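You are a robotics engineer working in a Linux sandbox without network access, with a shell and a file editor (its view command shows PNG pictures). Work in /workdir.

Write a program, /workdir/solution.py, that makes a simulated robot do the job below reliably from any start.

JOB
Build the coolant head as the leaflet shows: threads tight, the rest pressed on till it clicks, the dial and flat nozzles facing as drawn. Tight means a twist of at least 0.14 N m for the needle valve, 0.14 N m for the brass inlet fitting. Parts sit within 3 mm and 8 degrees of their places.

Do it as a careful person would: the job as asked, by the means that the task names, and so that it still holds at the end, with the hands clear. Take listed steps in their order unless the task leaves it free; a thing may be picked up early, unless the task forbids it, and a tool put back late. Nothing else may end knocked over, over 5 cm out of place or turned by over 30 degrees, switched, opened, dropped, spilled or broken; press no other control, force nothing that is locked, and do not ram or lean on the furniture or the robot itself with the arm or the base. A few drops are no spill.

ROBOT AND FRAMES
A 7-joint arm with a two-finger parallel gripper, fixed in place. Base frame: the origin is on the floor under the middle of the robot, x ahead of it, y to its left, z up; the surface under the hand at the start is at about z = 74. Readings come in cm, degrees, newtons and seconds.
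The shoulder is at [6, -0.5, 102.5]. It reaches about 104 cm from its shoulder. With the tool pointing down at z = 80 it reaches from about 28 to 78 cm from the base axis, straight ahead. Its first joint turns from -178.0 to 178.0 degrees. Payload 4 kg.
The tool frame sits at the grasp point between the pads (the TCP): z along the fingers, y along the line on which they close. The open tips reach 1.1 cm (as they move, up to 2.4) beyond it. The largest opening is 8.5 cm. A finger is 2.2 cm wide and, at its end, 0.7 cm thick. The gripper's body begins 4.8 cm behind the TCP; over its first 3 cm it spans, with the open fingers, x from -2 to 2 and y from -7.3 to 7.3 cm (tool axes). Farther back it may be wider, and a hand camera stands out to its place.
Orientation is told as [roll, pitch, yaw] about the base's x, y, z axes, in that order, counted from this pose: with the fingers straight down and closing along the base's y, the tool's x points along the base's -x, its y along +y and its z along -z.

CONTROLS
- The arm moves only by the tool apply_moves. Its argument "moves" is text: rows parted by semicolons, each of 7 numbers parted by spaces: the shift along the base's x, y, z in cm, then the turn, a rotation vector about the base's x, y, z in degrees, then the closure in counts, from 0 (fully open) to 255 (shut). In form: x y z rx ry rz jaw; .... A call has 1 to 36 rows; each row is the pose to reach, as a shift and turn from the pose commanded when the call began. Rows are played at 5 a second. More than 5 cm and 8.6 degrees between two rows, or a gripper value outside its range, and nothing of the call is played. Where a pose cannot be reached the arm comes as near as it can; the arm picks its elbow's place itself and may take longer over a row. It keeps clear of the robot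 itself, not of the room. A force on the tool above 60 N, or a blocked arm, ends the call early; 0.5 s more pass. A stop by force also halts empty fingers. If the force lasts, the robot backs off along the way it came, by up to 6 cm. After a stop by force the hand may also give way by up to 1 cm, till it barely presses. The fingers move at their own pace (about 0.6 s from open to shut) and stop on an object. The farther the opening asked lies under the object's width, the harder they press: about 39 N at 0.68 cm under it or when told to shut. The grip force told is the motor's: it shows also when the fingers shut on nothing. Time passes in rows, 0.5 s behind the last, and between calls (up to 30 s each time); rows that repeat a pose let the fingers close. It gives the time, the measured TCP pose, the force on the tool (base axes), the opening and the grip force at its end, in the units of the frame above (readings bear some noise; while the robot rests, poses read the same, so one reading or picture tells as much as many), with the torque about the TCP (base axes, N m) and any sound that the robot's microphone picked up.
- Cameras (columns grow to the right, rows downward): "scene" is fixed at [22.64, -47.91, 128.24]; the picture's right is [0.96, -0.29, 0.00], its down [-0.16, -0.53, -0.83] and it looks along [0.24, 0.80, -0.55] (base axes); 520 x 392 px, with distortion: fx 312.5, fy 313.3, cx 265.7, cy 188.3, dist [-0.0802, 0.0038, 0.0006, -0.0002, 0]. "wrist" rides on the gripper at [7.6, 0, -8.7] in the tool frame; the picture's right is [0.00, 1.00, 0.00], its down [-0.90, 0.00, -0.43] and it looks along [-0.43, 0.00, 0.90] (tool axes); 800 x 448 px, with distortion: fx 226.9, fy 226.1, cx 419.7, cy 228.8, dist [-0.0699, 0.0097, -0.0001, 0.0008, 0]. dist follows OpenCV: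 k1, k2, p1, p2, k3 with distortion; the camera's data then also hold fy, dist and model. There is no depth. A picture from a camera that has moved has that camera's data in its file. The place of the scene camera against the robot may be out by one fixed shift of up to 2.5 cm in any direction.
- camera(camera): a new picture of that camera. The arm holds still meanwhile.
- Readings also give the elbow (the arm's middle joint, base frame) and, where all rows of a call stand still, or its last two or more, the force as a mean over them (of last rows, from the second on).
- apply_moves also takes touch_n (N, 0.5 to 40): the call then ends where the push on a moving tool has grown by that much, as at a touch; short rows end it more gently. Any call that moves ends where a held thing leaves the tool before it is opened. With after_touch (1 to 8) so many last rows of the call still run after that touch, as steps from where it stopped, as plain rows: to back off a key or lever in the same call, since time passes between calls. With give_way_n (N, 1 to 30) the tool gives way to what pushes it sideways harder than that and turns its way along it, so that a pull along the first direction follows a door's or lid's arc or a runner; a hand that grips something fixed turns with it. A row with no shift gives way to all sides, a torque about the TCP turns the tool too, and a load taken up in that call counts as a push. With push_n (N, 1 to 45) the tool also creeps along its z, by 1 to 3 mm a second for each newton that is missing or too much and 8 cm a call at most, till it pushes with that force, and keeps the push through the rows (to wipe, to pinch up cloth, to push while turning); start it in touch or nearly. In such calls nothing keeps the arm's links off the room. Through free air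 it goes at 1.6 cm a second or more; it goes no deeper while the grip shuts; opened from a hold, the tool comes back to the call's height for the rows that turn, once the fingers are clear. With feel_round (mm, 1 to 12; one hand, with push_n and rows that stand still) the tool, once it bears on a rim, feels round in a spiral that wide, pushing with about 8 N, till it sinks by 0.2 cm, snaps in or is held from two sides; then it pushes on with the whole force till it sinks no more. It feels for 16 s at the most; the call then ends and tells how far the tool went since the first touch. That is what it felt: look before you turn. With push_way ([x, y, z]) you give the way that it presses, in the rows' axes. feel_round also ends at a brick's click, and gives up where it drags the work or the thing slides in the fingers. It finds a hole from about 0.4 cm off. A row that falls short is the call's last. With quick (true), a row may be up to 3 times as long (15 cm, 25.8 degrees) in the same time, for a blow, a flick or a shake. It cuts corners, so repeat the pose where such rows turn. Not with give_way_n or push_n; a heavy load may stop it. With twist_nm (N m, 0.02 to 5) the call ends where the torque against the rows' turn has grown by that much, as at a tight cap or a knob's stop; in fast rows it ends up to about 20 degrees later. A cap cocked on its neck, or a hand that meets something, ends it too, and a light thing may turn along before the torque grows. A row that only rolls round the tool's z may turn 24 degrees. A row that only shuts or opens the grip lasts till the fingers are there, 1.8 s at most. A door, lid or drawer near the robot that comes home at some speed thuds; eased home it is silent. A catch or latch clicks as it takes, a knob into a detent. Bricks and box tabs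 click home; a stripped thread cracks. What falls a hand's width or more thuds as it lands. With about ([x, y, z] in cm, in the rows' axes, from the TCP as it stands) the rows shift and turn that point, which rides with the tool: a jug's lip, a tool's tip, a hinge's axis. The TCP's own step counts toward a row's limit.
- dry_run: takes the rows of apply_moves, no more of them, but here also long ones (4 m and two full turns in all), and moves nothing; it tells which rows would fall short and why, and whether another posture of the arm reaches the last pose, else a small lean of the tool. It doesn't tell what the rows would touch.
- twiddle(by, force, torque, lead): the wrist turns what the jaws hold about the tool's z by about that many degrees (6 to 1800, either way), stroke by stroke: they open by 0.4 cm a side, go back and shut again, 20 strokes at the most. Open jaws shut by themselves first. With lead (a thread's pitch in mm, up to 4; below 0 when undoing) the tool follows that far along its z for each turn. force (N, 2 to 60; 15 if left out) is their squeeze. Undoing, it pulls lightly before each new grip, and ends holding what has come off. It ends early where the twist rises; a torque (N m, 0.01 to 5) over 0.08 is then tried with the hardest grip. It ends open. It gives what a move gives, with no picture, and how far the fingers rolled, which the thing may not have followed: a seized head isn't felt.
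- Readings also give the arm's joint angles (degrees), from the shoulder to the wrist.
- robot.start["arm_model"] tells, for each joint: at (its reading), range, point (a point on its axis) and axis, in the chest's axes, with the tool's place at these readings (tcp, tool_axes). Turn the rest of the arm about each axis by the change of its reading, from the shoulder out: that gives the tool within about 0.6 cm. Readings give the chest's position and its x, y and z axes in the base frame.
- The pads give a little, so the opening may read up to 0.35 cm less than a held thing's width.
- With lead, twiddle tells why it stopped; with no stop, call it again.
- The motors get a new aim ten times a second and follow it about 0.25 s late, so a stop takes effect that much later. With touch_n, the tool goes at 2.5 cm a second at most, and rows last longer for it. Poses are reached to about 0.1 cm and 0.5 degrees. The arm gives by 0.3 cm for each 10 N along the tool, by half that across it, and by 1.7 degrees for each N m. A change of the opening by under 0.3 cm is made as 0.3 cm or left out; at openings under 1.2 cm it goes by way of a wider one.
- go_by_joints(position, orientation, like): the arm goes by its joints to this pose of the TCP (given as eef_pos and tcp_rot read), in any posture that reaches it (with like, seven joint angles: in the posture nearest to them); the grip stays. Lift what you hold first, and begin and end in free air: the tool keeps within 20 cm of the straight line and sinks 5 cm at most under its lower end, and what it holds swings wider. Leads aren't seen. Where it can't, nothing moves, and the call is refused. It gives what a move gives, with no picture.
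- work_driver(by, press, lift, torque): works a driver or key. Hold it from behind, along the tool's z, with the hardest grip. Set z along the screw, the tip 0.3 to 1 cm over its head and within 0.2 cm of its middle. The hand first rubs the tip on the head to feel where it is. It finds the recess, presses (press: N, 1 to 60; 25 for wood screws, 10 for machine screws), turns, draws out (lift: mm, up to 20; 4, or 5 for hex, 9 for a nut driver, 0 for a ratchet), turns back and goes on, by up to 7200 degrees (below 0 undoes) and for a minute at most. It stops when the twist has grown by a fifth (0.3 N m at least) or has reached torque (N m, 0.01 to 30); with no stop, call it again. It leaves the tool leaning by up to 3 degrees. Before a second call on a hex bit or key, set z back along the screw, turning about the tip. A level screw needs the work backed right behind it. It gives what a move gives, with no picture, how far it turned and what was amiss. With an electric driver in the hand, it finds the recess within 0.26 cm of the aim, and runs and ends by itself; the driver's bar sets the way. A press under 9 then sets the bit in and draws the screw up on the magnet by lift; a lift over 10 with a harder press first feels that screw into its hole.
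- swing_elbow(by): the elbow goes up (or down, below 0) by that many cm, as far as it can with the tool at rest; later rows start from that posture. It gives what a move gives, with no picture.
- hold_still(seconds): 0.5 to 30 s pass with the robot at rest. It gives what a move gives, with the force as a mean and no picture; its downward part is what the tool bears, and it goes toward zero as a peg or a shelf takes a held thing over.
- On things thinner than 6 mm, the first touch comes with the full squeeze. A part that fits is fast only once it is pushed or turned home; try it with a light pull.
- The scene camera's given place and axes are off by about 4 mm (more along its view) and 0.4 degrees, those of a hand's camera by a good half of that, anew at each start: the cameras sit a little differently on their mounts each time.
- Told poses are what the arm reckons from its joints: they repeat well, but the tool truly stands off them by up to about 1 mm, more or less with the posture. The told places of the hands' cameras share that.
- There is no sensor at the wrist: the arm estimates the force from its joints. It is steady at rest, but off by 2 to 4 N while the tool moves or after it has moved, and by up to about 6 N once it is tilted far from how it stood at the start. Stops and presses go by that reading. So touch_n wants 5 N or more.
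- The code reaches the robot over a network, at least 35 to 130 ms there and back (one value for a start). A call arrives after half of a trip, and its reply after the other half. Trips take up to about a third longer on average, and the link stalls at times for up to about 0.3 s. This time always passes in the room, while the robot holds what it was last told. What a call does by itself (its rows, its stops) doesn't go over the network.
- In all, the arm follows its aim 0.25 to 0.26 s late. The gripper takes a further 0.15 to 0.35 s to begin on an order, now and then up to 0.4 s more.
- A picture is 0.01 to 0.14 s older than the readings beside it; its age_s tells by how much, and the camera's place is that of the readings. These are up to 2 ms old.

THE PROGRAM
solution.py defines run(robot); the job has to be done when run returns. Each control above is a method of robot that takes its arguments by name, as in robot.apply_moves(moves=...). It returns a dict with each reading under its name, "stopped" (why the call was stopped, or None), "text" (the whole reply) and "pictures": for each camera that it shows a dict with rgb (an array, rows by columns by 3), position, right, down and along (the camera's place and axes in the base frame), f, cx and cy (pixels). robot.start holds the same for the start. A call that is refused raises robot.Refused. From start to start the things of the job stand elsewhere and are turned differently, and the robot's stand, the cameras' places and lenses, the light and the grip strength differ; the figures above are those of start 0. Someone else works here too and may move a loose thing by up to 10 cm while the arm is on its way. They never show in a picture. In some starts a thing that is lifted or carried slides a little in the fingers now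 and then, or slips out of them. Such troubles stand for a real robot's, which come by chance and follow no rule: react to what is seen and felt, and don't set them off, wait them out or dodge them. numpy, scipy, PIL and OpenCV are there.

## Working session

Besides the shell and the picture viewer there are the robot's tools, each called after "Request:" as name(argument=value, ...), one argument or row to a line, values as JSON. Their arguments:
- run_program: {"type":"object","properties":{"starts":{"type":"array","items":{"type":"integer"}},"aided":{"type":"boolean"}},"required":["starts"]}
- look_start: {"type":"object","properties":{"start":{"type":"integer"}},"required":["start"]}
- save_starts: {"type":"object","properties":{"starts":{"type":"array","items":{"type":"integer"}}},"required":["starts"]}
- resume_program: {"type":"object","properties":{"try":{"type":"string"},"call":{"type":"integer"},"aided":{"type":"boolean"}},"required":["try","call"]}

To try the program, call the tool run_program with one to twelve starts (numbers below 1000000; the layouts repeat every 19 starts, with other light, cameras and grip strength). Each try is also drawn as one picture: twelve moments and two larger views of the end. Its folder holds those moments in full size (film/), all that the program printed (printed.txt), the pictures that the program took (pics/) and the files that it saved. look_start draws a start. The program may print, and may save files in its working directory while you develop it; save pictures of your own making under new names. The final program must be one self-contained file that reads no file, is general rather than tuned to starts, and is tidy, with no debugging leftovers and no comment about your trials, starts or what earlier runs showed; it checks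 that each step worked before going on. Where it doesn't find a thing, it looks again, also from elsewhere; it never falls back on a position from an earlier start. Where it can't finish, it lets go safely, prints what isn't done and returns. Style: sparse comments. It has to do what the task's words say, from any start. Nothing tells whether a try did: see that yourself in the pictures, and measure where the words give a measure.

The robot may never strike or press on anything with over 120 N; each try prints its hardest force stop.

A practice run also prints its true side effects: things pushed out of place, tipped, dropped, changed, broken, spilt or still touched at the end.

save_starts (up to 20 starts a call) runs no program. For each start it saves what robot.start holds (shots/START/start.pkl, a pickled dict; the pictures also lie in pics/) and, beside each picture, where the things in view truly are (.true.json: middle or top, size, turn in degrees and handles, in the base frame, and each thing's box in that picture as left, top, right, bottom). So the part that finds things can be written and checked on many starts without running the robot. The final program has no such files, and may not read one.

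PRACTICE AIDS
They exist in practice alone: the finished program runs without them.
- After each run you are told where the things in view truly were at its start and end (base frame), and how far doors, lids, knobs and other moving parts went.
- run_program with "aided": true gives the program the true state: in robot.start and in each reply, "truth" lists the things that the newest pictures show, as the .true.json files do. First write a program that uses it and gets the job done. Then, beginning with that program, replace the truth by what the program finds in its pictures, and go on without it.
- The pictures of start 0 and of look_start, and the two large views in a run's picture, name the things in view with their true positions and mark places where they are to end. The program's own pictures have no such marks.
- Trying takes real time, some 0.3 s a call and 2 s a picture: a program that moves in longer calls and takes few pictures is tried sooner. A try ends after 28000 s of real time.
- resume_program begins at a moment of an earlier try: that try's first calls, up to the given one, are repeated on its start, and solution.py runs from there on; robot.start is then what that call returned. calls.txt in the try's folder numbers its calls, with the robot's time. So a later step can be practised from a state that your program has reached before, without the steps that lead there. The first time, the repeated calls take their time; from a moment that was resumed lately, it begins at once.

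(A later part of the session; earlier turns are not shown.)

```bash
cd /workdir; ls; wc -l src/*.py; cat src/a_geom.py src/b_view.py src/c_arm.py
```

```text
__pycache__
dev
old
pics
runs
shots
solution.py
src
start0
tmp
  252 src/a_geom.py
  242 src/b_view.py
  164 src/c_arm.py
  320 src/d_bench.py
   90 src/e_plan.py
  213 src/f_grasp.py
  152 src/g_scout.py
  260 src/h_hand.py
  144 src/z_job.py
 1837 total
"""Builds the coolant head: valves, inlet, stopper and gauge, hoses, nozzles."""
import contextlib
import functools
import itertools
import re

import cv2
import numpy as np
from scipy import ndimage
from scipy.optimize import least_squares, linear_sum_assignment
from scipy.spatial import ConvexHull
from scipy.spatial.transform import Rotation

# ---------------------------------------------------------------- geometry (cm, degrees)

X, Y, Z = np.eye(3)
FINGERS_DOWN = np.diag([-1.0, 1.0, -1.0])
FULL_GAP = 8.5
LENS = np.array([7.6, 0.0, -8.7])
BENCH_TOP = 74.0


def unit(v):
    return np.asarray(v, float) / np.linalg.norm(v)


def spin(rotvec):
    return Rotation.from_rotvec(rotvec, degrees=True).as_matrix()


def rotvec(R):
    return Rotation.from_matrix(R).as_rotvec(degrees=True)


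def heading(az):
    return np.array([np.cos(np.radians(az)), np.sin(np.radians(az)), 0.0])


def azimuth(v):
    return float(np.degrees(np.arctan2(v[1], v[0])))


def wrap(a):
    return (a + 180.0) % 360.0 - 180.0


def angle(a, b):
    return float(np.degrees(np.arccos(np.clip(unit(a) @ unit(b), -1, 1))))


def turn_between(a, b):
    return float(np.degrees(np.arccos(np.clip((np.sum(a * b) - 1) / 2, -1, 1))))


def apart(a, b):
    return float(np.hypot(a[0] - b[0], a[1] - b[1]))


def aim(az, tilt=0.0, bank=0.0):
    """Tool axes with the camera on the side az; tilt swings the fingers towards az."""
    return spin(Z * az) @ spin(X * bank) @ spin(-Y * tilt) @ np.diag([1.0, -1.0, -1.0])


class Pose:
    def __init__(self, R, p):
        self.R, self.p = np.asarray(R, float), np.asarray(p, float)

    def __call__(self, points):
        return np.asarray(points, float) @ self.R.T + self.p

    def __mul__(self, other):
        return Pose(self.R @ other.R, self(other.p))

    def __add__(self, shift):
        return Pose(self.R, self.p + shift)

    def __sub__(self, shift):
        return Pose(self.R, self.p - shift)

    def inv(self):
        return Pose(self.R.T, -self.R.T @ self.p)

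    def turned(self, vec, about):
        R = spin(vec)
        return Pose(R @ self.R, R @ (self.p - about) + about)


def ring(r, z, n=20):
    a = np.arange(n) * 2 * np.pi / n
    return np.c_[r * np.cos(a), r * np.sin(a), np.full(n, z)]


def lathe(*profile):
    return np.vstack([ring(r, z) for z, r in profile])


def box(xs, ys, zs):
    return np.array(list(itertools.product(xs, ys, zs)), float)


def slab(*levels):
    """A box that may taper, from two levels of x0, x1, y0, y1, z."""
    return np.vstack([box(level[:2], level[2:4], level[4:]) for level in levels])


def skin(solid, step):
    """Points over the surface of a slab."""
    corners = solid.reshape(2, 2, 2, 3)
    shares = [np.linspace(0, 1, int(np.linalg.norm(np.diff(corners, axis=k), axis=-1).max() / step) + 2) for k in range(3)]
    points = np.einsum("ai,bj,ck,ijkx->abcx", *[np.c_[1 - s, s] for s in shares], corners)
    outer = np.ones(points.shape[:3], bool)
    outer[1:-1, 1:-1, 1:-1] = False
    return points[outer]


# ---------------------------------------------------------------- the kit and the gripper

RED, BRASS, ORANGE, BLUE, DARK, PALE, BENCH = range(7)


class Kind:
    """A part as convex pieces; z runs up its axis from the end that goes in, x is its wide way.

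    Lying on the bench its axis dips by lean, and it is gripped over the stretch zone, where it is width wide.
    Standing, it is gripped from crown upwards. It is home when depth deep in its seat.
    """

    def __init__(self, name, pieces, colour, zone, width, crown, depth, lean=0.0, flat=False):
        self.name, self.pieces, self.colour, self.crown = name, pieces, colour, crown
        self.zone, self.width, self.depth, self.lean, self.flat = zone, width, depth, lean, flat
        self.points = np.vstack([v for _, v in pieces])
        self.length = self.points[:, 2].max()
        self.middle = Z * self.length / 2
        self.colours = sorted({c for c, _ in pieces})
        self.mark = Z * np.mean([v[:, 2].mean() for c, v in pieces if c == colour])

    def turn_needed(self, yaw):
        """The turn that makes it face as drawn when it stands at this yaw in its seat."""
        return self.flat * (wrap(-2 * yaw) / 2 if self in NOZZLES else wrap(-yaw))

    def surface(self):
        edges = np.vstack([v[ConvexHull(v).simplices[:, pair]] for _, v in self.pieces for pair in ([0, 1], [1, 2], [0, 2])])
        points = np.linspace(edges[:, 0], edges[:, 1], 20).reshape(-1, 3)
        return points[np.unique(np.round(points / 0.2), axis=0, return_index=True)[1]]


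def hose(size, balls):
    pieces = [(ORANGE, PEG), (ORANGE, lathe((1.6, 1.0), (3.0, 1.0)))]
    for z in 3.0 + 1.45 * np.arange(balls):
        pieces.append((BLUE, lathe((z, .75), (z + .3, 1.03), (z + .6, 1.03), (z + 1.0, .85), (z + 1.4, .55))))
    top = 3.0 + 1.45 * balls
    pieces.append((BLUE, lathe((top - .1, .75), (top + .05, .75))))
    pieces.append((BLUE, lathe((top, .55), (top + .8, .55), (top + .9, .47))))
    return Kind(f"{size} hose", pieces, BLUE, (top - 2.55, top - 0.9), 2.0, top - 2.8, 1.6)


def nozzle(style, pieces, lean, flat=False):
    socket = (ORANGE, lathe((0, 1.03), (1.3, 1.03)))
    return Kind(f"{style} nozzle", [socket] + pieces, ORANGE, (-1.0, 1.3), 2.06, 0.0, 0.9, lean, flat)


def flare(half):
    return [(ORANGE, np.vstack([ring(1.0, 1.3), box((-half, half), (-.22, .22), (3.8,))]))]


PEG = lathe((0, .45), (.12, .55), (1.6, .55))
THREAD = (BRASS, lathe((0, .42), (.12, .53), (1.2, .53)))
DIAL = lathe((-1.1, 2.1), (1.1, 2.1))[:, [0, 2, 1]] + 5.0 * Z
VALVE = Kind("needle valve", [THREAD, (BRASS, lathe((1.2, .85), (1.95, .85))), (BRASS, lathe((1.95, .35), (2.6, .35))),
                              (RED, lathe((2.55, 1.3), (4.2, 1.3)))], RED, (2.55, 4.2), 2.6, 2.6, 1.2, -14.0)
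INLET = Kind("inlet fitting", [THREAD, (BRASS, lathe((1.2, 1.3), (2.4, 1.3))),
                               (BRASS, lathe((2.4, .68), (5.05, .68), (5.2, .6)))], BRASS, (3.4, 5.1), 1.45, 1.65, 1.2)
STOPPER = Kind("stopper", [(DARK, PEG), (DARK, lathe((1.6, 1.0), (3.1, 1.0)))], DARK, (2.0, 3.3), 2.0, 2.0, 1.6)
GAUGE = Kind("pressure gauge", [(BRASS, PEG), (BRASS, lathe((1.6, .76), (3.0, .76))), (DARK, DIAL)],
             BRASS, (4.1, 5.9), 4.2, 4.2, 1.6, flat=True)
HOSES = [hose("stub", 2), hose("short", 4), hose("medium", 6), hose("long", 8)]
NOZZLES = [nozzle("needle", [(ORANGE, lathe((1.3, 1.03), (2.2, .3))), (PALE, lathe((2.2, .14), (5.2, .14)))], 12.0),
           nozzle("round", [(ORANGE, lathe((1.3, 1.03), (3.3, .38)))], 16.0),
           nozzle("flat", flare(1.25), 16.0, True),
           nozzle("fan", flare(2.4), 16.0, True)]
KIT = [VALVE] * 4 + [INLET, STOPPER, GAUGE] + HOSES + NOZZLES


def resting(kind, x, y, az, lean, ground, roll=0.0):
    """Pose of a part on the ground, its mark at x, y and its axis towards az, dipping by lean."""
    R = spin(Z * az) @ spin(Y * lean) @ np.array([[0.0, 0, 1], [1, 0, 0], [0, 1, 0]]) @ spin(Z * roll)
    return dropped(kind, Pose(R, np.array([x, y, 0.0]) - R @ kind.mark), ground)


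def lies(pose):
    return abs(pose.R[2, 2]) < 0.75


def dropped(kind, pose, ground):
    return pose + Z * (ground - pose(kind.points)[:, 2].min())


def ways_to_lie(kind):
    """The lean and roll with which a part can lie: a valve also level on its knob, the gauge also on its rim."""
    return [(kind.lean, 0)] + {VALVE: [(0.0, 0)], GAUGE: [(-18.0, 90)]}.get(kind, [])


class Fixture:
    """A drilled block; the origin is the middle of its top and y runs along it."""

    def __init__(self, size, holes, extras=()):
        width, length, self.height = size
        self.holes = np.array([(x, y, 0.0) for x, y, _ in holes])
        self.radii = [r for _, _, r in holes]
        self.solids = [box((-width / 2, width / 2), (-length / 2, length / 2), (-self.height, 0)), *extras]


ROW = 8.1 - 5.4 * np.arange(5)
MANIFOLD = Fixture((8.2, 31.6, 3.42), [(0, 13.5, .58)] + [(-2.3, y, .58) for y in ROW[:4]] + [(-2.3, ROW[4], .96)]
                   + [(2.3, y, .96) for y in ROW],
                   [box((-3, 3), (15.8 * end, 18 * end), (-3.42, -3.05)) for end in (1, -1)]
                   + [lathe((-3.1, .5), (-2.65, .5)) + [x, y, 0] for x in (-1.8, 1.8) for y in (-16.9, 16.9)])
VALVE_BLOCK = Fixture((11, 16, 2.4), [(x, y, .62) for x in (-3, 3) for y in (-5.5, 0, 5.5)])
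HOSE_BLOCK = Fixture((6, 25, 2.4), [(0, y, .62) for y in 4.8 * np.arange(-2, 3)])


def tip_reach(gap):
    return float(np.sqrt(5.75 ** 2 - (gap / 2 - 0.55) ** 2) - 3.3)


def hand_pieces(gap):
    """The gripper as slabs in the tool frame: the fingers' ends, then their links and the palm, then the rest."""
    h, t = gap / 2, tip_reach(gap)
    knuckle = 6.25 + 0.12 * gap
    finger = [slab((-1.1, 1.1, h, h + .72, t), (-1.1, 1.1, h, h + .72, t - 3.75)),
              slab((-.8, .8, h + .5, h + 1.15, t - 1.0), (-1.0, 1.0, h + .3, h + 1.3, t - 3.9)),
              slab((-1.2, 1.2, h + .3, h + 1.3, t - 3.6), (-1.4, 1.4, h + .2, h + 3.1, t - 4.6)),
              slab((-1.4, 1.4, h + .2, h + 3.1, t - 4.6), (-1.5, 1.5, h + .2, h + 3.3, t - 5.6)),
              slab((-1.4, 1.4, h + 2.0, h + 3.1, t - 5.0), (-1.5, 1.5, knuckle - 2, knuckle, -6.5)),
              slab((-1.5, 1.5, knuckle - 3, knuckle, -6.5), (-1.5, 1.5, 2.0, knuckle, -8.6)),
              slab((-2.0, 2.0, h + .2, h + 1.3, t - 4.0), (-2.0, 2.0, .7, 2.0, -7.7))]
    return [v * [1, side, 1] for v in finger for side in (1, -1)] + [
        slab((-2.0, 2.0, -2.2, 2.2, -5.8), (-3.7, 3.7, -4.0, 4.0, -9.0)),
        slab((-3.8, 3.8, -3.8, 3.8, -9.0), (-3.8, 3.8, -3.8, 3.8, -21.0)),
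        slab((-5.4, -3.0, -1.6, 1.6, -7.7), (-5.4, -3.0, -1.6, 1.6, -11.5)),
        slab((6.2, 9.0, -1.4, 1.4, -8.1), (3.5, 10.2, -1.4, 1.4, -12.5)),
        slab((3.0, 8.3, -4.6, 4.6, -13.6), (3.0, 8.3, -4.6, 4.6, -16.8)),
        slab((-4.0, 4.0, -4.0, 4.0, -21.0), (-4.8, 4.8, -4.8, 4.8, -35.0))]


@functools.lru_cache(maxsize=None)
def hand_skin(gap):
    """Surface points of the fingers' ends, and of the rest of the gripper."""
    pieces = hand_pieces(gap)
    return (np.vstack([skin(v, 0.3) for v in pieces[:4]]),
            np.vstack([skin(v, 0.7) for v in pieces[4:14]] + [skin(v, 1.2) for v in pieces[14:]]))


# ---------------------------------------------------------------- pictures

def ramp(v, low, high):
    return np.clip((v - low) / (high - low), 0, 1)


def chroma(rgb):
    im = cv2.GaussianBlur(rgb.astype(np.float32), (0, 0), 0.6) + 6
    return np.log(im[..., 0] / im[..., 1]), np.log(im[..., 1] / im[..., 2]), im.mean(-1)


def disc(radius):
    return cv2.getStructuringElement(cv2.MORPH_ELLIPSE, (2 * radius + 1,) * 2)


def peaks(image, least, radius):
    """Indices of the local maxima above a level, highest first."""
    i, j = np.nonzero((image > least) & (image == cv2.dilate(image, disc(radius))))
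    order = np.argsort(-image[i, j])
    return i[order], j[order]


class Eye:
    """What has been learnt about a camera: its seat on the mount and the bench's colour in it."""

    def __init__(self):
        self.shift, self.turn, self.bench = np.zeros(3), np.zeros(3), None

    def learn_bench(self, views):
        found = []
        for view in views:
            u, v, grey = chroma(view.rgb)
            wood = (u > .09) & (u < .36) & (v > .1) & (v < .4) & (grey > 50)
            found.append(np.c_[u[wood], v[wood], grey[wood]])
        self.bench = np.median(np.vstack(found), 0)


class View:
    def __init__(self, picture, eye, tool=None, gap=FULL_GAP):
        self.rgb, self.eye, self.tool, self.gap = np.asarray(picture["rgb"]), eye, tool, gap
        axes = np.array([picture[k] for k in ("right", "down", "along")]).T
        self.told = Pose(Rotation.from_matrix(axes).as_matrix(), picture["position"])
        self.focal = np.array([picture["f"], picture.get("fy", picture["f"])])
        self.centre = np.array([picture["cx"], picture["cy"]])
        self.dist = np.array(picture.get("dist", np.zeros(5)), float)
        self.size = np.array(self.rgb.shape[1::-1])
        self.reseat()

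    def reseat(self):
        self.cam = self.told * Pose(spin(self.eye.turn), self.eye.shift)

    def project(self, points, cam=None):
        cam = cam or self.cam
        q = (np.asarray(points, float) - cam.p) @ cam.R
        xy = q[..., :2] / np.maximum(q[..., 2:], 1e-3)
        xy *= np.minimum(1, 4 / np.maximum(np.linalg.norm(xy, axis=-1, keepdims=True), 1e-9))
        x, y = xy[..., 0], xy[..., 1]
        k1, k2, p1, p2, k3 = self.dist
        r = x * x + y * y
        g = 1 + r * (k1 + r * (k2 + r * k3))
        bent = np.stack([x * g + 2 * p1 * x * y + p2 * (r + 2 * x * x), y * g + p1 * (r + 2 * y * y) + 2 * p2 * x * y], -1)
        return bent * self.focal + self.centre

    def on_plane(self, uv, z):
        K = np.array([[self.focal[0], 0, self.centre[0]], [0, self.focal[1], self.centre[1]], [0, 0, 1]])
        xy = cv2.undistortPoints(np.asarray(uv, float).reshape(-1, 1, 2), K, self.dist)[:, 0]
        rays = np.c_[xy, np.ones(len(xy))] @ self.cam.R.T
        return self.cam.p + rays * (z - self.cam.p[2]) / np.minimum(rays[:, 2:], -1e-3)

    def sample(self, image, points):
        uv = self.project(points)
        return ndimage.map_coordinates(image, [uv[..., 1], uv[..., 0]], order=1, mode="nearest")

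    def scale(self, point):
        """Pixels per cm at a point."""
        return self.focal[0] / np.linalg.norm(point - self.cam.p, axis=-1)

    def cover(self, solids, grow=0):
        """Mask of the pixels that convex solids cover."""
        mask = np.zeros(self.rgb.shape[:2], np.uint8)
        for solid in solids:
            mesh = skin(solid, 1.5) if len(solid) == 8 else solid
            mesh = mesh[(mesh - self.cam.p) @ self.cam.R[:, 2] > 0.5]
            if len(mesh) > 2:
                cv2.fillConvexPoly(mask, cv2.convexHull(np.round(self.project(mesh) * 8).astype(np.int32)), 1, 8, 3)
        return (cv2.dilate(mask, disc(grow)) if grow else mask) > 0

    def hand(self):
        return self.cover([self.tool(v) for v in hand_pieces(self.gap)[:15]], 4)

    def shows(self, points, rim=6):
        uv = np.round(self.project(points)).astype(int)
        inside = ((uv >= rim) & (uv < self.size - rim)).all(-1)
        uv = np.clip(uv, 0, self.size - 1)
        return inside & ~self.hand[uv[..., 1], uv[..., 0]]

    def light(self):
        return self.rgb[..., 1].astype(np.float32) + self.rgb[..., 2] + 20

    def maps(self):
        """How much each pixel looks like each of the kit's colours, and like the bench."""
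        u, v, grey = chroma(self.rgb)
        u, v, grey = u - self.eye.bench[0], v - self.eye.bench[1], grey / self.eye.bench[2]
< truncated lines 382-400 >
... np.log(np.maximum(self.sample(self.light, grid), 20))
        hoop = disc(7) - np.pad(disc(6), 1)
        depth = cv2.erode(cv2.GaussianBlur(light, (0, 0), 0.8), hoop) - cv2.GaussianBlur(light, (0, 0), 2.2)
        found = grid[peaks(depth, 0.12, 8)]
        return found[self.shows(found)][:60]

    def hole(self, point, radius):
        """The pixel at the middle of a dark circle near a point, if its edge is seen all round."""
        spokes = ring(1.0, 0.0, 32)
        if not self.shows(point + 1.4 * radius * spokes).all() or unit(self.cam.p - point)[2] < 0.55:
            return None
        span = np.arange(-.6, .61, .06)
        tries = point + np.stack(np.meshgrid(span, span, [0.0]), -1).reshape(-1, 1, 3)
        edge = np.log(self.sample(self.light, tries + spokes * (radius + .13)) / self.sample(self.light, tries + spokes * (radius - .13)))
        score = np.minimum(edge, 0.4).mean(1)
        if not score.max() > 0.15:
            return None
        point, radii = tries[score.argmax(), 0], radius + np.arange(-.25, .251, .01)
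        basis = np.c_[spokes[:, :2], np.ones(32)]
        for _ in range(2):
            rise = np.maximum(np.gradient(self.sample(self.light, point + spokes[:, None] * radii[:, None]), axis=1), 0) ** 3
            found = rise @ radii / (rise.sum(1) + 1e-9)
            circle = np.linalg.lstsq(basis, found, rcond=None)[0]
            point = point + [circle[0], circle[1], 0]
        return self.project(point) if np.std(basis @ circle - found) < 0.04 else None


class Patch:
    """A window of a view, round some points, in which a drawn part is compared with the picture.

    Pale pixels within the solids dial count as the gauge's; what is below ground is not drawn.
    Between the fingers a part is in deep shade, where orange passes for red and steel is not pale.
    """

    def __init__(self, view, kind, points, hidden, dial, held=False, ground=0.0):
        self.view, self.kind, self.ground = view, kind, ground
        uv, self.scale = view.project(points), view.scale(points.mean(0))
        self.low = np.clip(np.floor(uv.min(0) - 0.9 * self.scale - 2), 0, view.size - 2).astype(int)
        high = np.clip(np.ceil(uv.max(0) + 0.9 * self.scale + 2), self.low + 2, view.size).astype(int)
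        self.step = 2 if self.scale > 14 else 3
        self.shape = tuple(high - self.low)
        window = np.s_[self.low[1]:high[1], self.low[0]:high[0]]
        self.seen = view.maps[window][..., kind.colours]
        self.weight = np.full(self.seen.shape, self.scale ** -0.5, np.float32)
        self.weight[view.hand[window]] *= [float(held and c not in (DARK, PALE)) for c in kind.colours]
        self.weight[hidden[window]] = 0
        if PALE in kind.colours:
            self.weight[..., kind.colours.index(PALE)] *= 0.0 if held else 0.5
        if held and ORANGE in kind.colours:
            self.seen[..., 0] += view.maps[window][..., RED]
        if kind is GAUGE:
            face = view.maps[window][..., PALE] * view.cover(dial, 2)[window]
            self.seen[..., 1] = np.minimum(self.seen[..., 1] + face, 1)

    def draw(self, pose):
        kind, k = self.kind, self.step
        world = np.maximum(pose(kind.points), [-np.inf, -np.inf, self.ground])
        uv = np.round(((self.view.project(world) - self.low + .5) * k - .5) * 16).astype(np.int32)
        far = np.linalg.norm(world - self.view.cam.p, axis=1)
        ends = np.cumsum([0] + [len(v) for _, v in kind.pieces])
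        canvas = np.zeros((self.shape[1] * k, self.shape[0] * k, 3), np.uint8)
        for i in np.argsort([-far[a:b].mean() for a, b in zip(ends, ends[1:])]):
            paint = [255 * (c == kind.colours.index(kind.pieces[i][0])) for c in range(3)]
            cv2.fillConvexPoly(canvas, cv2.convexHull(uv[ends[i]:ends[i + 1]]), paint, cv2.LINE_AA, 4)
        small = cv2.resize(canvas.astype(np.float32), self.shape, interpolation=cv2.INTER_AREA)
        return cv2.GaussianBlur(small, (0, 0), 0.7)[..., :len(kind.colours)] / 255

    def misfit(self, pose, blur=0.0):
        error = (self.draw(pose) - self.seen) * self.weight
        return (cv2.GaussianBlur(error, (0, 0), blur) if blur else error).ravel()

    def centred(self, pose):
        """The pose moved level to where its drawing lies best on the picture."""
        reach, mark = int(1.3 * self.scale), pose(self.kind.mark)
        worth = np.pad((2 * self.seen - 0.8) * self.weight ** 2, ((reach, reach), (reach, reach), (0, 0)))
        shift = np.array(cv2.minMaxLoc(cv2.matchTemplate(worth, self.draw(pose), cv2.TM_CCORR))[3]) - reach
        return pose + (self.view.on_plane(self.view.project(mark) + shift, mark[2])[0] - mark)

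    def sums(self, pose):
        """Overlap of drawing and picture, the drawing, the picture near it, and the drawing were all in sight."""
        drawn = self.draw(pose)
        near = cv2.dilate(drawn.max(-1), disc(int((1.2 if self.kind is STOPPER else 0.5) * self.scale) + 1))[..., None] > 0.3
        d, s = drawn * self.weight, self.seen * self.weight
        return np.array([(d * s).sum(), (d * d).sum(), (s * s * near).sum(), (drawn * drawn).sum() / self.scale])


class Match:
    """How well pictures bear out a pose: likeness from 0 to 1, the share in sight, and how much it explains."""

    def __init__(self, patches, pose):
        both, drawn, seen, whole = sum((patch.sums(pose) for patch in patches), np.full(4, 1e-6))
        self.pose, self.likeness, self.sight = pose, 2 * both / (drawn + seen + 0.5), drawn / (whole + 0.5)
        self.gain = 2 * both - drawn


def fit(patches, make, start, steps, slack, blurs=(2.0, 0.0)):
    """Gauss-Newton on the parameters of the pose make(); slack is the spread allowed about the start."""
    x, steps, stiff = np.array(start, float), np.array(steps, float), 0.06 / np.array(slack, float)

    def residual(x, blur):
        pose = make(x)
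        return np.concatenate([patch.misfit(pose, blur) for patch in patches] + [(x - start) * stiff])

    for blur in blurs:
        r = residual(x, blur)
        for _ in range(8):
            J = np.array([residual(x + d, blur) - residual(x - d, blur) for d in np.diag(steps)], float).T / 2
            move = np.clip(-np.linalg.solve(J.T @ J + 1e-6 * np.eye(len(x)), J.T @ r), -15, 15)
            tries = [(x + move * steps * f, residual(x + move * steps * f, blur)) for f in (1.6, 1.0, 0.4)]
            new, r_new = min(tries, key=lambda t: t[1] @ t[1])
            if r_new @ r_new >= r @ r:
                break
            x, r = new, r_new
            if np.abs(move).max() < 0.1:
                break
    return Match(patches, make(x))


# ---------------------------------------------------------------- the arm

class Trouble(Exception):
    """A step did not work out."""


class Chain:
    """Kinematics from the robot's own description of its joints."""

    def __init__(self, start, tool):
        model = start["arm_model"]
        chest = Pose(np.array(start["chest axes"]).T, start["chest position"])
        self.home, self.limits, self.tool = np.radians(model["at"]), np.radians(model["range"]), tool
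        self.points = chest(model["point"])
        self.axes = np.array([unit(chest.R @ a) for a in model["axis"]])
        self.shoulder = np.r_[self.points[0, :2], self.points[1, 2]]
        joints = [self.shoulder, self.points[3], self.points[5], tool.p]
        self.upper, self.fore, self.palm = np.linalg.norm(np.diff(joints, axis=0), axis=1)

    def forward(self, q):
        """For rows of joint angles: the tool's place and axes, and the joints' places and axes."""
        R, t, points, axes = np.tile(np.eye(3), (len(q), 1, 1)), np.zeros((len(q), 3)), [], []
        for j in range(7):
            points.append(R @ self.points[j] + t)
            axes.append(R @ self.axes[j])
            R = R @ Rotation.from_rotvec(np.outer(q[:, j] - self.home[j], self.axes[j])).as_matrix()
            t = points[-1] - R @ self.points[j]
        return R @ self.tool.p + t, R @ self.tool.R, np.stack(points, 1), np.stack(axes, 1)

    def solve(self, pose, q):
        """Rows of joint angles brought to a pose, and which of them got there."""
        for _ in range(30):
            p, R, points, axes = self.forward(q)
            error = np.c_[(pose.p - p) / 30, Rotation.from_matrix(pose.R @ R.transpose(0, 2, 1)).as_rotvec()]
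            there = np.linalg.norm(error, axis=1) < 0.003
            if there.all():
                break
            Jt = np.concatenate([np.cross(axes, p[:, None] - points) / 30, axes], 2)
            dq = (Jt @ np.linalg.solve(Jt.transpose(0, 2, 1) @ Jt + 1e-3 * np.eye(6), error[..., None]))[..., 0]
            dq *= np.minimum(1, 0.5 / (np.abs(dq).max(1, keepdims=True) + 1e-9))
            q = np.clip(q + dq, self.limits[:, 0] + .06, self.limits[:, 1] - .06)
        return q, there

    def postures(self, poses, near):
        """Joint angles for the first pose from which the others follow, the most comfortable first."""
        spread = np.random.default_rng(0).uniform(-1, 1, (90, 7)) * np.radians([40, 20, 50, 30, 160, 60, 170])
        q = np.vstack([np.radians([azimuth(poses[-1].p - self.shoulder), 35, 0, 85, 0, 60, 0]) + spread, near])
        q[:5, 1:] = np.radians([[45, 0, 80, 0, 55, twist] for twist in (-140, -70, 0, 70, 140)])
        q[:5, 0] = np.radians(azimuth(poses[-1].p - self.shoulder))
        strain = np.zeros(len(q))
        for k, pose in enumerate(poses[::-1]):
            new, there = self.solve(pose, q)
            used = (new - self.limits.mean(1)) / (np.ptp(self.limits, axis=1) / 2)
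            strain = np.maximum(strain, (used ** 8).sum(1) + .5 * new[:, 2] ** 2 + .06 * new[:, 4] ** 2
                                + .5 * np.exp(-(new[:, 5] / .25) ** 2) + .15 * (new[:, 5] < 0) + bool(k) * ((new - q) ** 2).sum(1))
            q, strain = new[there], strain[there]
            if not len(q):
                break
        return q[np.argsort(strain + 0.015 * ((q - near) ** 2).sum(1))]

    def ease(self, pose):
        """Roughly how many degrees the tightest joint has left at a pose."""
        wrist = pose.p - self.palm * pose.R[:, 2]
        span = np.linalg.norm(wrist - self.shoulder)
        if not 20 < span < self.upper + self.fore - 0.3:
            return -99.0
        n = (wrist - self.shoulder) / span
        along = (self.upper ** 2 - self.fore ** 2 + span ** 2) / (2 * span)
        up, side = unit(Z - n * n[2]), unit([n[1], -n[0], 0])
        swing = np.radians([[0], [-20], [20], [-40], [40]])
        uppers = along * n + np.sqrt(self.upper ** 2 - along ** 2) * (np.cos(swing) * up + np.sin(swing) * side)
        fores = (wrist - self.shoulder - uppers) / self.fore
        bend = angle(fores[0], uppers[0])
        flex = np.degrees(np.arccos(np.clip(fores @ pose.R[:, 2], -1, 1)))
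        limits = np.degrees(self.limits[:, 1])
        return float(min(limits[5] - flex.min() - 3, limits[3] - bend - 2, (bend - 9) * 1.2))


def between(a, b, step, turn):
    """Poses along the straight way from a to b, without a."""
    vec = rotvec(b.R @ a.R.T)
    n = int(max(1, np.ceil(np.linalg.norm(b.p - a.p) / step), np.ceil(np.linalg.norm(vec) / turn)))
    return [Pose(spin(vec * k / n) @ a.R, a.p + (b.p - a.p) * k / n) for k in range(1, n + 1)]


def closure(gap):
    return int(round(np.interp(gap, [0, 1.8, 2.66, 4.22, FULL_GAP], [255, 200, 175, 130, 0])))


class Arm:
    """The robot's calls; pose is where the tool is measured to be, goal where it is told to be."""

    def __init__(self, robot):
        self.robot, self.eye, self.clicked = robot, Eye(), False
        self.note(robot.start)
        self.jaw, self.goal = 0, self.pose
        self.chain = Chain(robot.start, self.pose)

    def note(self, reply):
        R = Rotation.from_euler("xyz", reply["tcp_rot"], degrees=True).as_matrix() @ FINGERS_DOWN
        self.reply, self.pose, self.gap = reply, Pose(R, reply["eef_pos"]), reply["finger_gap"]
        self.joints, self.stopped = np.radians(reply["joint angles"]), reply.get("stopped")
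        self.clicked |= bool(re.search("heard.*(snap|click)", reply["text"]))

    def said(self, *phrases):
        return any(phrase in self.reply["text"].lower() for phrase in phrases)

    def near(self, pose, shift, turn):
        return np.linalg.norm(pose.p - self.pose.p) < shift and turn_between(pose.R, self.pose.R) < turn

    def play(self, poses, **options):
        """One call of rows; False if it stopped or fell short."""
        rows = [np.r_[pose.p - self.goal.p, rotvec(pose.R @ self.goal.R.T)] for pose in poses]
        moves = "; ".join(" ".join(f"{v:.3f}" for v in row) + f" {self.jaw}" for row in rows)
        self.note(self.robot.apply_moves(moves=moves, **options))
        done = not self.stopped and not self.said("out of reach")
        self.goal = poses[-1] if done and "push_n" not in options else self.pose
        return done

    def slide(self, *way, step=2.0, turn=6.0, **options):
        rows = [row for a, b in zip((self.goal,) + way, way) for row in between(a, b, step, turn)]
        return all(self.play(rows[k:k + 20], **options) for k in range(0, len(rows), 20))

    def settle(self, pose):
        """In free air: takes out what is left between the commanded and the measured pose."""
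        for _ in range(2):
            if not self.near(pose, 0.15, 0.8):
                self.goal = self.pose
                self.slide(pose)
        return self.near(pose, 0.3, 1.6)

    def jump(self, posture):
        p, R = self.chain.forward(posture[None])[:2]
        pose, angles = Pose(R[0], p[0]), Rotation.from_matrix(R[0] @ FINGERS_DOWN).as_euler("xyz", degrees=True)
        try:
            self.note(self.robot.go_by_joints(position=pose.p.tolist(), orientation=angles.tolist(),
                                              like=np.degrees(posture).tolist()))
        except self.robot.Refused:
            self.stopped = None
            return False
        there = not self.stopped and self.near(pose, 0.6, 2.5)
        self.goal = pose if there else self.pose
        return there

    def swing(self, posture, stretch=45.0):
        """Goes straight by the joints, in stretches short enough for the robot not to pick a way of its own."""
        count = int(np.degrees(np.abs(posture - self.joints).max()) / stretch) + 1
        return all(self.jump(q) or (stretch > 10 and not self.stopped and self.swing(q, stretch / 3))
                   for q in np.linspace(self.joints, posture, count + 1)[1:])

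    def fingers(self, gap):
        if closure(gap) != self.jaw:
            self.jaw = closure(gap)
            self.play([self.goal] * 3)

    def twiddle(self, **options):
        self.note(self.robot.twiddle(**options))
        self.goal, self.jaw = self.pose, closure(self.gap)
        return abs(self.reply.get("fingers rolled", 0.0))

    def look(self):
        return View(self.robot.camera(camera="wrist")["pictures"]["wrist"], self.eye, self.pose, self.gap)
```

```bash
cd /workdir; cat src/d_bench.py
```

```text
# ---------------------------------------------------------------- what is on the bench

CELL, CELLS = 0.15, 1500
NOTHING = -1000.0


class Part:
    """A part with its pose; propped if it may lean on something, seat once it is in one."""

    def __init__(self, kind, pose, propped=False):
        self.kind, self.pose, self.propped = kind, pose, propped
        self.seat, self.held, self.doubts, self.rolled = None, None, 0, 0.0
        self.fast = self.lost = self.fresh = False

    def lose(self):
        self.lost, self.seat, self.fast = True, None, False

    @property
    def middle(self):
        return self.pose(self.kind.middle)

    @property
    def lying(self):
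        return lies(self.pose)

    @property
    def askew(self):
        return self.kind.turn_needed(azimuth(self.pose.R[:, 0]) - azimuth(self.seat.R[:, 0]))

    def solids(self):
        return [self.pose(v) for _, v in self.kind.pieces]


class Relief:
    """Heights of what stands on the bench, grown by several margins."""

    def __init__(self, bench, heights):
        self.bench, self.heights, self.layers = bench, heights, []
        for k in range(1, 11):
            heights = cv2.dilate(heights, disc(1) if k % 2 == 0 else np.ones((3, 3), np.uint8))
            if k in (1, 2, 3, 5, 10):
                self.layers.insert(0, (k * CELL, heights))

    def room(self, points):
        """The widest margin that all the points keep."""
        cells = self.bench.cells(points)
        return next((m for m, layer in self.layers if (points[..., 2] > layer[cells] + 0.7 * m).all()), 0.0)

    def clear(self, points):
        return points[..., 2].min() > self.bench.table + 3.0 and \
            (points[..., 2] > self.layers[0][1][self.bench.cells(points)] + 1.2).all()


def match_holes(holes, spots):
    """The pose that puts most of a hole pattern on the spots, and which holes it puts there."""
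    a, b = holes[:, 0] + 1j * holes[:, 1], spots[:, 0] + 1j * spots[:, 1]
    da, db = a[:, None] - a, b[:, None] - b
    i, j, k, m = np.nonzero((np.abs(np.abs(da)[..., None, None] - np.abs(db)) < 0.45) & np.triu(np.abs(da) > 9)[..., None, None])
    if not len(i):
        return None, np.zeros(len(a), bool)
    turn = np.exp(1j * np.angle(db[k, m] / da[i, j]))
    shift = (b[k] + b[m] - turn * (a[i] + a[j])) / 2
    miss = np.abs((turn[:, None] * a + shift[:, None])[..., None] - b).min(-1)
    best = np.minimum(miss, 0.7).sum(1).argmin()
    pose = Pose(spin(Z * np.degrees(np.angle(turn[best]))), [shift[best].real, shift[best].imag, spots[0, 2]])
    return pose, miss[best] < 0.5


def sightings(fixture, pose, views):
    found = [(k, hole, view.hole(pose(hole), radius)) for k, view in enumerate(views)
             for hole, radius in zip(fixture.holes, fixture.radii)]
    return [sighting for sighting in found if sighting[2] is not None]


class Bench:
    def __init__(self, shoulder, table):
        self.shoulder, self.table = shoulder, table
        self.origin = shoulder[:2] - CELL * CELLS / 2
        self.floor = np.full((CELLS, CELLS), table + 17, np.float32)
        self.usable = np.zeros((CELLS, CELLS), bool)
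        self.manifold, self.fixtures, self.parts, self.cached = None, [], [], {}

    def cells(self, points):
        index = np.clip(((points[..., :2] - self.origin) / CELL + 0.5).astype(int), 0, CELLS - 1)
        return index[..., 0], index[..., 1]

    def grid(self, every):
        span = np.arange(0, CELLS, every) * CELL
        return np.stack(np.meshgrid(self.origin[0] + span, self.origin[1] + span, [self.table], indexing="ij"), -1)[:, :, 0]

    def stamp(self, heights, solid):
        (i0, i1), (j0, j1) = self.cells(np.array([solid.min(0), solid.max(0)]))
        xy = self.origin + CELL * np.stack(np.mgrid[i0:i1 + 1, j0:j1 + 1], -1)
        faces = ConvexHull(solid).equations
        up = faces[:, 2] > -1e-6
        level = -(xy @ faces[:, :2].T + faces[:, 3]) / np.where(up, np.maximum(faces[:, 2], 1e-6), faces[:, 2])
        top, window = level[..., up].min(-1), heights[i0:i1 + 1, j0:j1 + 1]
        window[:] = np.where(top >= level[..., ~up].max(-1), np.maximum(window, top), window)

    def others(self, *skip):
        return [part for part in self.parts if part not in skip and not part.held and not part.lost]

    def relief(self, *skip):
        parts = self.others(*skip)
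        key = (id(self.floor), *[part.pose.p.tobytes() for part in parts])
        if key not in self.cached:
            heights = self.floor.copy()
            for solid in (solid for part in parts for solid in part.solids()):
                self.stamp(heights, solid)
            self.cached = {**dict(list(self.cached.items())[-2:]), key: Relief(self, heights)}
        return self.cached[key]

    def ground(self, point):
        return max(self.table, float(self.floor[self.cells(point)]))

    def find_manifold(self, view):
        pose, hits = match_holes(MANIFOLD.holes, view.spots(self.table + MANIFOLD.height))
        if hits.sum() >= 10 and hits[0]:
            self.manifold = pose

    def calibrate(self, views):
        """Fits the manifold's pose and the hand camera's seat to the ports as all the views show them."""
        eye = views[0].eye
        for _ in range(2):
            seen, start = sightings(MANIFOLD, self.manifold, views), self.manifold
            if len(seen) < 25:
                raise Trouble("the manifold's ports are not seen clearly")

            def pose(x):
                return Pose(spin(Z * x[9]) @ start.R, start.p + x[6:9])

            def residual(x):
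                sway, ports = x[10:].reshape(-1, 3), pose(x)
                cams = [view.told * Pose(spin(x[3:6]), x[:3]) + d for view, d in zip(views, sway)]
                return np.concatenate([views[k].project(ports(hole), cams[k]) - uv for k, hole, uv in seen] + [3 * x[10:], .3 * x[:6]])

            x = least_squares(residual, np.r_[eye.shift, eye.turn, np.zeros(4 + 3 * len(views))], loss="soft_l1", f_scale=0.3).x
            eye.shift, eye.turn, self.manifold = x[:3], x[3:6], pose(x)
            for view in views:
                view.reseat()
        self.table = self.manifold.p[2] - MANIFOLD.height

    def agreed(self, views, colour, points):
        """How much the views that show some points see a colour there."""
        shown = np.array([view.shows(points) * view.scale(points) ** 2 for view in views])
        seen = np.array([view.sample(view.maps[..., colour], points) for view in views])
        return ((seen * shown).sum(0) / (shown.sum(0) + 10)).astype(np.float32)

    def find_blocks(self, views):
        """Finds the two storage blocks by their holes, and the hoses that stand in one."""
        top = self.table + HOSE_BLOCK.height
        grid = self.grid(3)[60:-60, 60:-60] + Z * 6.0
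        hoses = grid[peaks(cv2.GaussianBlur(self.agreed(views, BLUE, grid), (0, 0), 1.5), 0.55, 6)][:8] * [1, 1, 0] + Z * top
        spots = np.vstack([view.spots(top) for view in views])
        close = np.linalg.norm(spots[:, None] - spots, axis=-1) < 0.45
        local = np.abs(self.manifold.inv()(spots))
        chosen = (close.sum(1) >= 3) & (close.argmax(1) == np.arange(len(spots))) & ((local[:, 0] > 5) | (local[:, 1] > 17))
        spots = (close @ spots / close.sum(1, keepdims=True))[chosen]
        self.fixtures, standing = [(MANIFOLD, self.manifold)], []
        for fixture, points in ((VALVE_BLOCK, spots), (HOSE_BLOCK, np.vstack([spots, hoses]))):
            rough, hits = match_holes(fixture.holes, points)
            if hits.sum() < len(hits) - 1:
                continue
            face = skin(fixture.solids[0] * [.8, .95, 0], 1.0)
            rough = min((rough + rough.R[:, 1] * k * np.ptp(fixture.holes[:2, 1]) for k in (0, -1, 1)),
                        key=lambda pose: self.agreed(views, BENCH, pose(face)).mean())
            seen = sightings(fixture, rough, views)

            def pose(x):
                return Pose(spin(Z * x[2]) @ rough.R, rough.p + [x[0], x[1], 0])

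            x = least_squares(lambda x: np.concatenate([views[k].project(pose(x)(hole)) - uv for k, hole, uv in seen] + [.3 * x]),
                              np.zeros(3), loss="soft_l1", f_scale=0.3).x
            self.fixtures.append((fixture, pose(x)))
            for hole in pose(x)(fixture.holes):
                levels = np.arange(2.0, 16.0, 0.2)
                blue = self.agreed(views, BLUE, hole + levels[:, None] * Z) > 0.72
                if blue[:12].mean() > 0.8:
                    kind = min(HOSES, key=lambda k: abs(k.length - k.depth - levels[0] - 0.2 * blue.sum()))
                    standing.append(Part(kind, Pose(np.eye(3), hole - Z * kind.depth)))
        return standing

    def map_surroundings(self, views, least):
        """Heights of the fixtures, of strange things at least that wide, and of walls beyond the bench."""
        every = 4
        grid, step = self.grid(every), CELL * every

        def votes(points):
            return sum((view.sample(view.maps[..., BENCH], points) > 0.5) & view.shows(points) for view in views)

        bare = (votes(grid) >= 2).astype(np.uint8)
        labels = ndimage.label(cv2.morphologyEx(bare, cv2.MORPH_OPEN, disc(3)))[0]
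        outline = cv2.convexHull(cv2.findNonZero((labels == np.bincount(labels[labels > 0]).argmax()).astype(np.uint8)))
        bench = cv2.fillConvexPoly(np.zeros_like(bare), outline, 1)
        near = (np.linalg.norm(grid[..., :2] - self.shoulder[:2], axis=-1) < 55).astype(np.uint8)
        open_air = cv2.fillConvexPoly(np.zeros_like(bare), cv2.convexHull(cv2.findNonZero(bench | near)), 1)

        fixed = np.full((CELLS, CELLS), NOTHING, np.float32)
        for solid in (pose(solid) for fixture, pose in self.fixtures for solid in fixture.solids):
            self.stamp(fixed, solid)
        known = fixed.copy()
        for solid in (solid for part in self.others() for solid in part.solids()):
            self.stamp(known, solid)
        known = cv2.dilate((known[::every, ::every] > 0).astype(np.uint8), disc(2))
        strange = cv2.morphologyEx(cv2.erode(bench, disc(3)) & (1 - bare) & (1 - known), cv2.MORPH_OPEN, disc(int(least / 2 / step)))

        heights = np.where(cv2.dilate(open_air, disc(14)) > 0, NOTHING, self.table + 70).astype(np.float32)
        i, j = np.nonzero(strange)
        for level in np.arange(2.0, 32.0, 2.0):
            heights[i, j] = self.table + level
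            hidden = votes(grid[i, j] + Z * level) < 2
            i, j = i[hidden], j[hidden]

        def fine(coarse):
            return np.roll(np.kron(coarse, np.ones((every, every), coarse.dtype)), -every // 2, (0, 1))

        self.floor, self.cached = np.maximum(fixed, fine(cv2.dilate(heights, disc(1)))), {}
        self.usable = fine(cv2.erode(bench, disc(1)) & (1 - cv2.dilate(strange, disc(1)))) > 0

    def in_sight(self, view, point):
        ray = point + np.arange(1.0, 30.0, 0.4)[:, None] * unit(view.cam.p - point)
        return bool(view.shows(point, 12)) and (ray[:, 2] > self.floor[self.cells(ray)]).all()

    def clutter(self, view, kind, point, *skip):
        """Mask of the pixels that say nothing about a part at a point: what is before it, or coloured like it."""
        solids = []
        for part in self.others(*skip):
            before = view.scale(part.middle) > view.scale(point)
            solids += [part.pose(v) for c, v in part.kind.pieces if before or c in kind.colours]
        for fixture, pose in self.fixtures:
            low, high = fixture.solids[0][[0, -1]]
            beyond, cam = [np.r_[p - high, low - p] for p in (pose.inv()(point), pose.inv()(view.cam.p))]
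            if cam[beyond.argmax()] < 0:
                solids.append(pose(fixture.solids[0]))
            if DARK in kind.colours:
                solids += [pose(solid) for solid in fixture.solids[1:]]
            if DARK in kind.colours or (BRASS in kind.colours and fixture is MANIFOLD):
                solids += [pose(hole + ring(1.05, 0.0)) for hole in fixture.holes]
        return view.cover(solids, 1)

    def patches(self, kind, points, views, *skip):
        return [Patch(view, kind, points, self.clutter(view, kind, points.mean(0), *skip), [points]) for view in views]

    def best_views(self, views, point, most):
        views = [view for view in views if self.in_sight(view, point)]
        return sorted(views, key=lambda view: -view.scale(point) * unit(view.cam.p - point)[2])[:most]

    def candidates(self, kind, views, most):
        """Places where the views agree on a part's colour that nothing known accounts for."""
        usable = self.usable[::2, ::2]
        grid = self.grid(2)
        grid[..., 2] = np.maximum(self.floor[::2, ::2], self.table) + 1.0
        points, total, weight = grid[usable], 0.0, 10.0
        for view in views:
            fresh = view.maps[..., kind.colour] * ~self.clutter(view, kind, view.cam.p - Z)
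            shown = view.shows(points) * view.scale(points) ** 2
            total, weight = total + view.sample(fresh, points) * shown, weight + shown
        score = np.zeros(usable.shape, np.float32)
        score[usable] = total / weight
        return grid[peaks((cv2.GaussianBlur(score, (0, 0), 2.2) - cv2.GaussianBlur(score, (0, 0), 8)) * usable, 0.08, 8)][:most]

    def rest(self, kind, patches, start):
        """Fits a part's place and heading on level ground."""
        free = lies(start) or kind.flat
        return fit(patches, lambda x: start.turned(Z * x[2], start(kind.mark)) + [x[0], x[1], 0], np.zeros(3),
                   [.04, .04, 1], [3, 3, 60 if free else 1])

    def lean(self, kind, patches, start):
        """Fits a part that may be raised or tilted."""
        mark = start(kind.mark)
        across = unit(np.cross(Z, start.R[:, 2])) if lies(start) else X
        return fit(patches, lambda x: start.turned(across * x[3] + np.cross(start.R[:, 2], across) * x[4], mark) + x[:3],
                   np.zeros(5), [.04, .04, .04, 1, 1], [2, 2, .5, 12, 40], (1.0, 0.0))

    def identify(self, kind, spot, views, *skip):
        """The best fit of a kind of part at a spot, lying or standing."""
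        reach = max(kind.mark[2], kind.length - kind.mark[2]) + 0.8
        patches = self.patches(kind, spot + lathe((-1.0, reach), (1.5, reach)), self.best_views(views, spot, 3), *skip)
        ways = [(az, lean, roll) for lean, roll in ways_to_lie(kind) for az in range(0, 360, 15)]
        if kind.length < 6:
            ways += [(az, lean, 0) for lean in (-90, 90) for az in range(0, 180, 30 if kind.flat else 180)]
        starts = [patch.centred(resting(kind, *spot[:2], az, lean, spot[2] - 1.0, roll)) for patch in patches[:1] for az, lean, roll in ways]
        starts.sort(key=lambda pose: sum(np.square(patch.misfit(pose, 1.0)).sum() for patch in patches))
        starts = [pose for k, pose in enumerate(starts) if all(turn_between(pose.R, other.R) > 25 for other in starts[:k])]
        return max((self.rest(kind, patches, start) for start in starts[:4]), default=Match([], None),
                   key=lambda match: match.gain * (1.0 if lies(match.pose) else 0.93))

    def place(self, kind, pose, views):
        """A new part at a fitted pose, fitted freely if it touches something."""
        part, points = Part(kind, pose), pose(kind.points)
        part.propped = self.relief().room(points) < 0.25 or points[:, 2].min() > self.table + 0.2
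        if part.propped:
            patches = self.patches(kind, points, self.best_views(views, pose(kind.mark) + Z * 0.5, 5))
            leaning = self.lean(kind, patches, pose)
            if leaning.likeness > Match(patches, pose).likeness + 0.03:
                part.pose = leaning.pose
        self.parts.append(part)
        return part

    def search(self, kinds, views):
        """Looks for these parts in the views; returns the kinds that it did not find."""
        missing = []
        for kind in (k for k in (*HOSES[::-1], VALVE, GAUGE, INLET, STOPPER) for _ in range(kinds.count(k))):
            matches = [self.identify(kind, spot, views) for spot in self.candidates(kind, views, 4)]
            best = max(matches, key=lambda match: match.likeness * min(1, 2 * match.sight), default=None)
            if best and best.likeness > 0.68:
                self.place(kind, best.pose, views)
            else:
                missing.append(kind)
        nozzles = [kind for kind in kinds if kind in NOZZLES]
        spots = self.candidates(nozzles[0], views, len(nozzles) + 1) if nozzles else []
        matches = [[self.identify(kind, spot, views) for kind in nozzles] for spot in spots]
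        if matches:
            for i, j in zip(*linear_sum_assignment([[match.likeness for match in row] for row in matches], maximize=True)):
                if matches[i][j].likeness > 0.68:
                    self.place(nozzles[j], matches[i][j].pose, views)
                    nozzles[j] = None
        return missing + [kind for kind in nozzles if kind]
```

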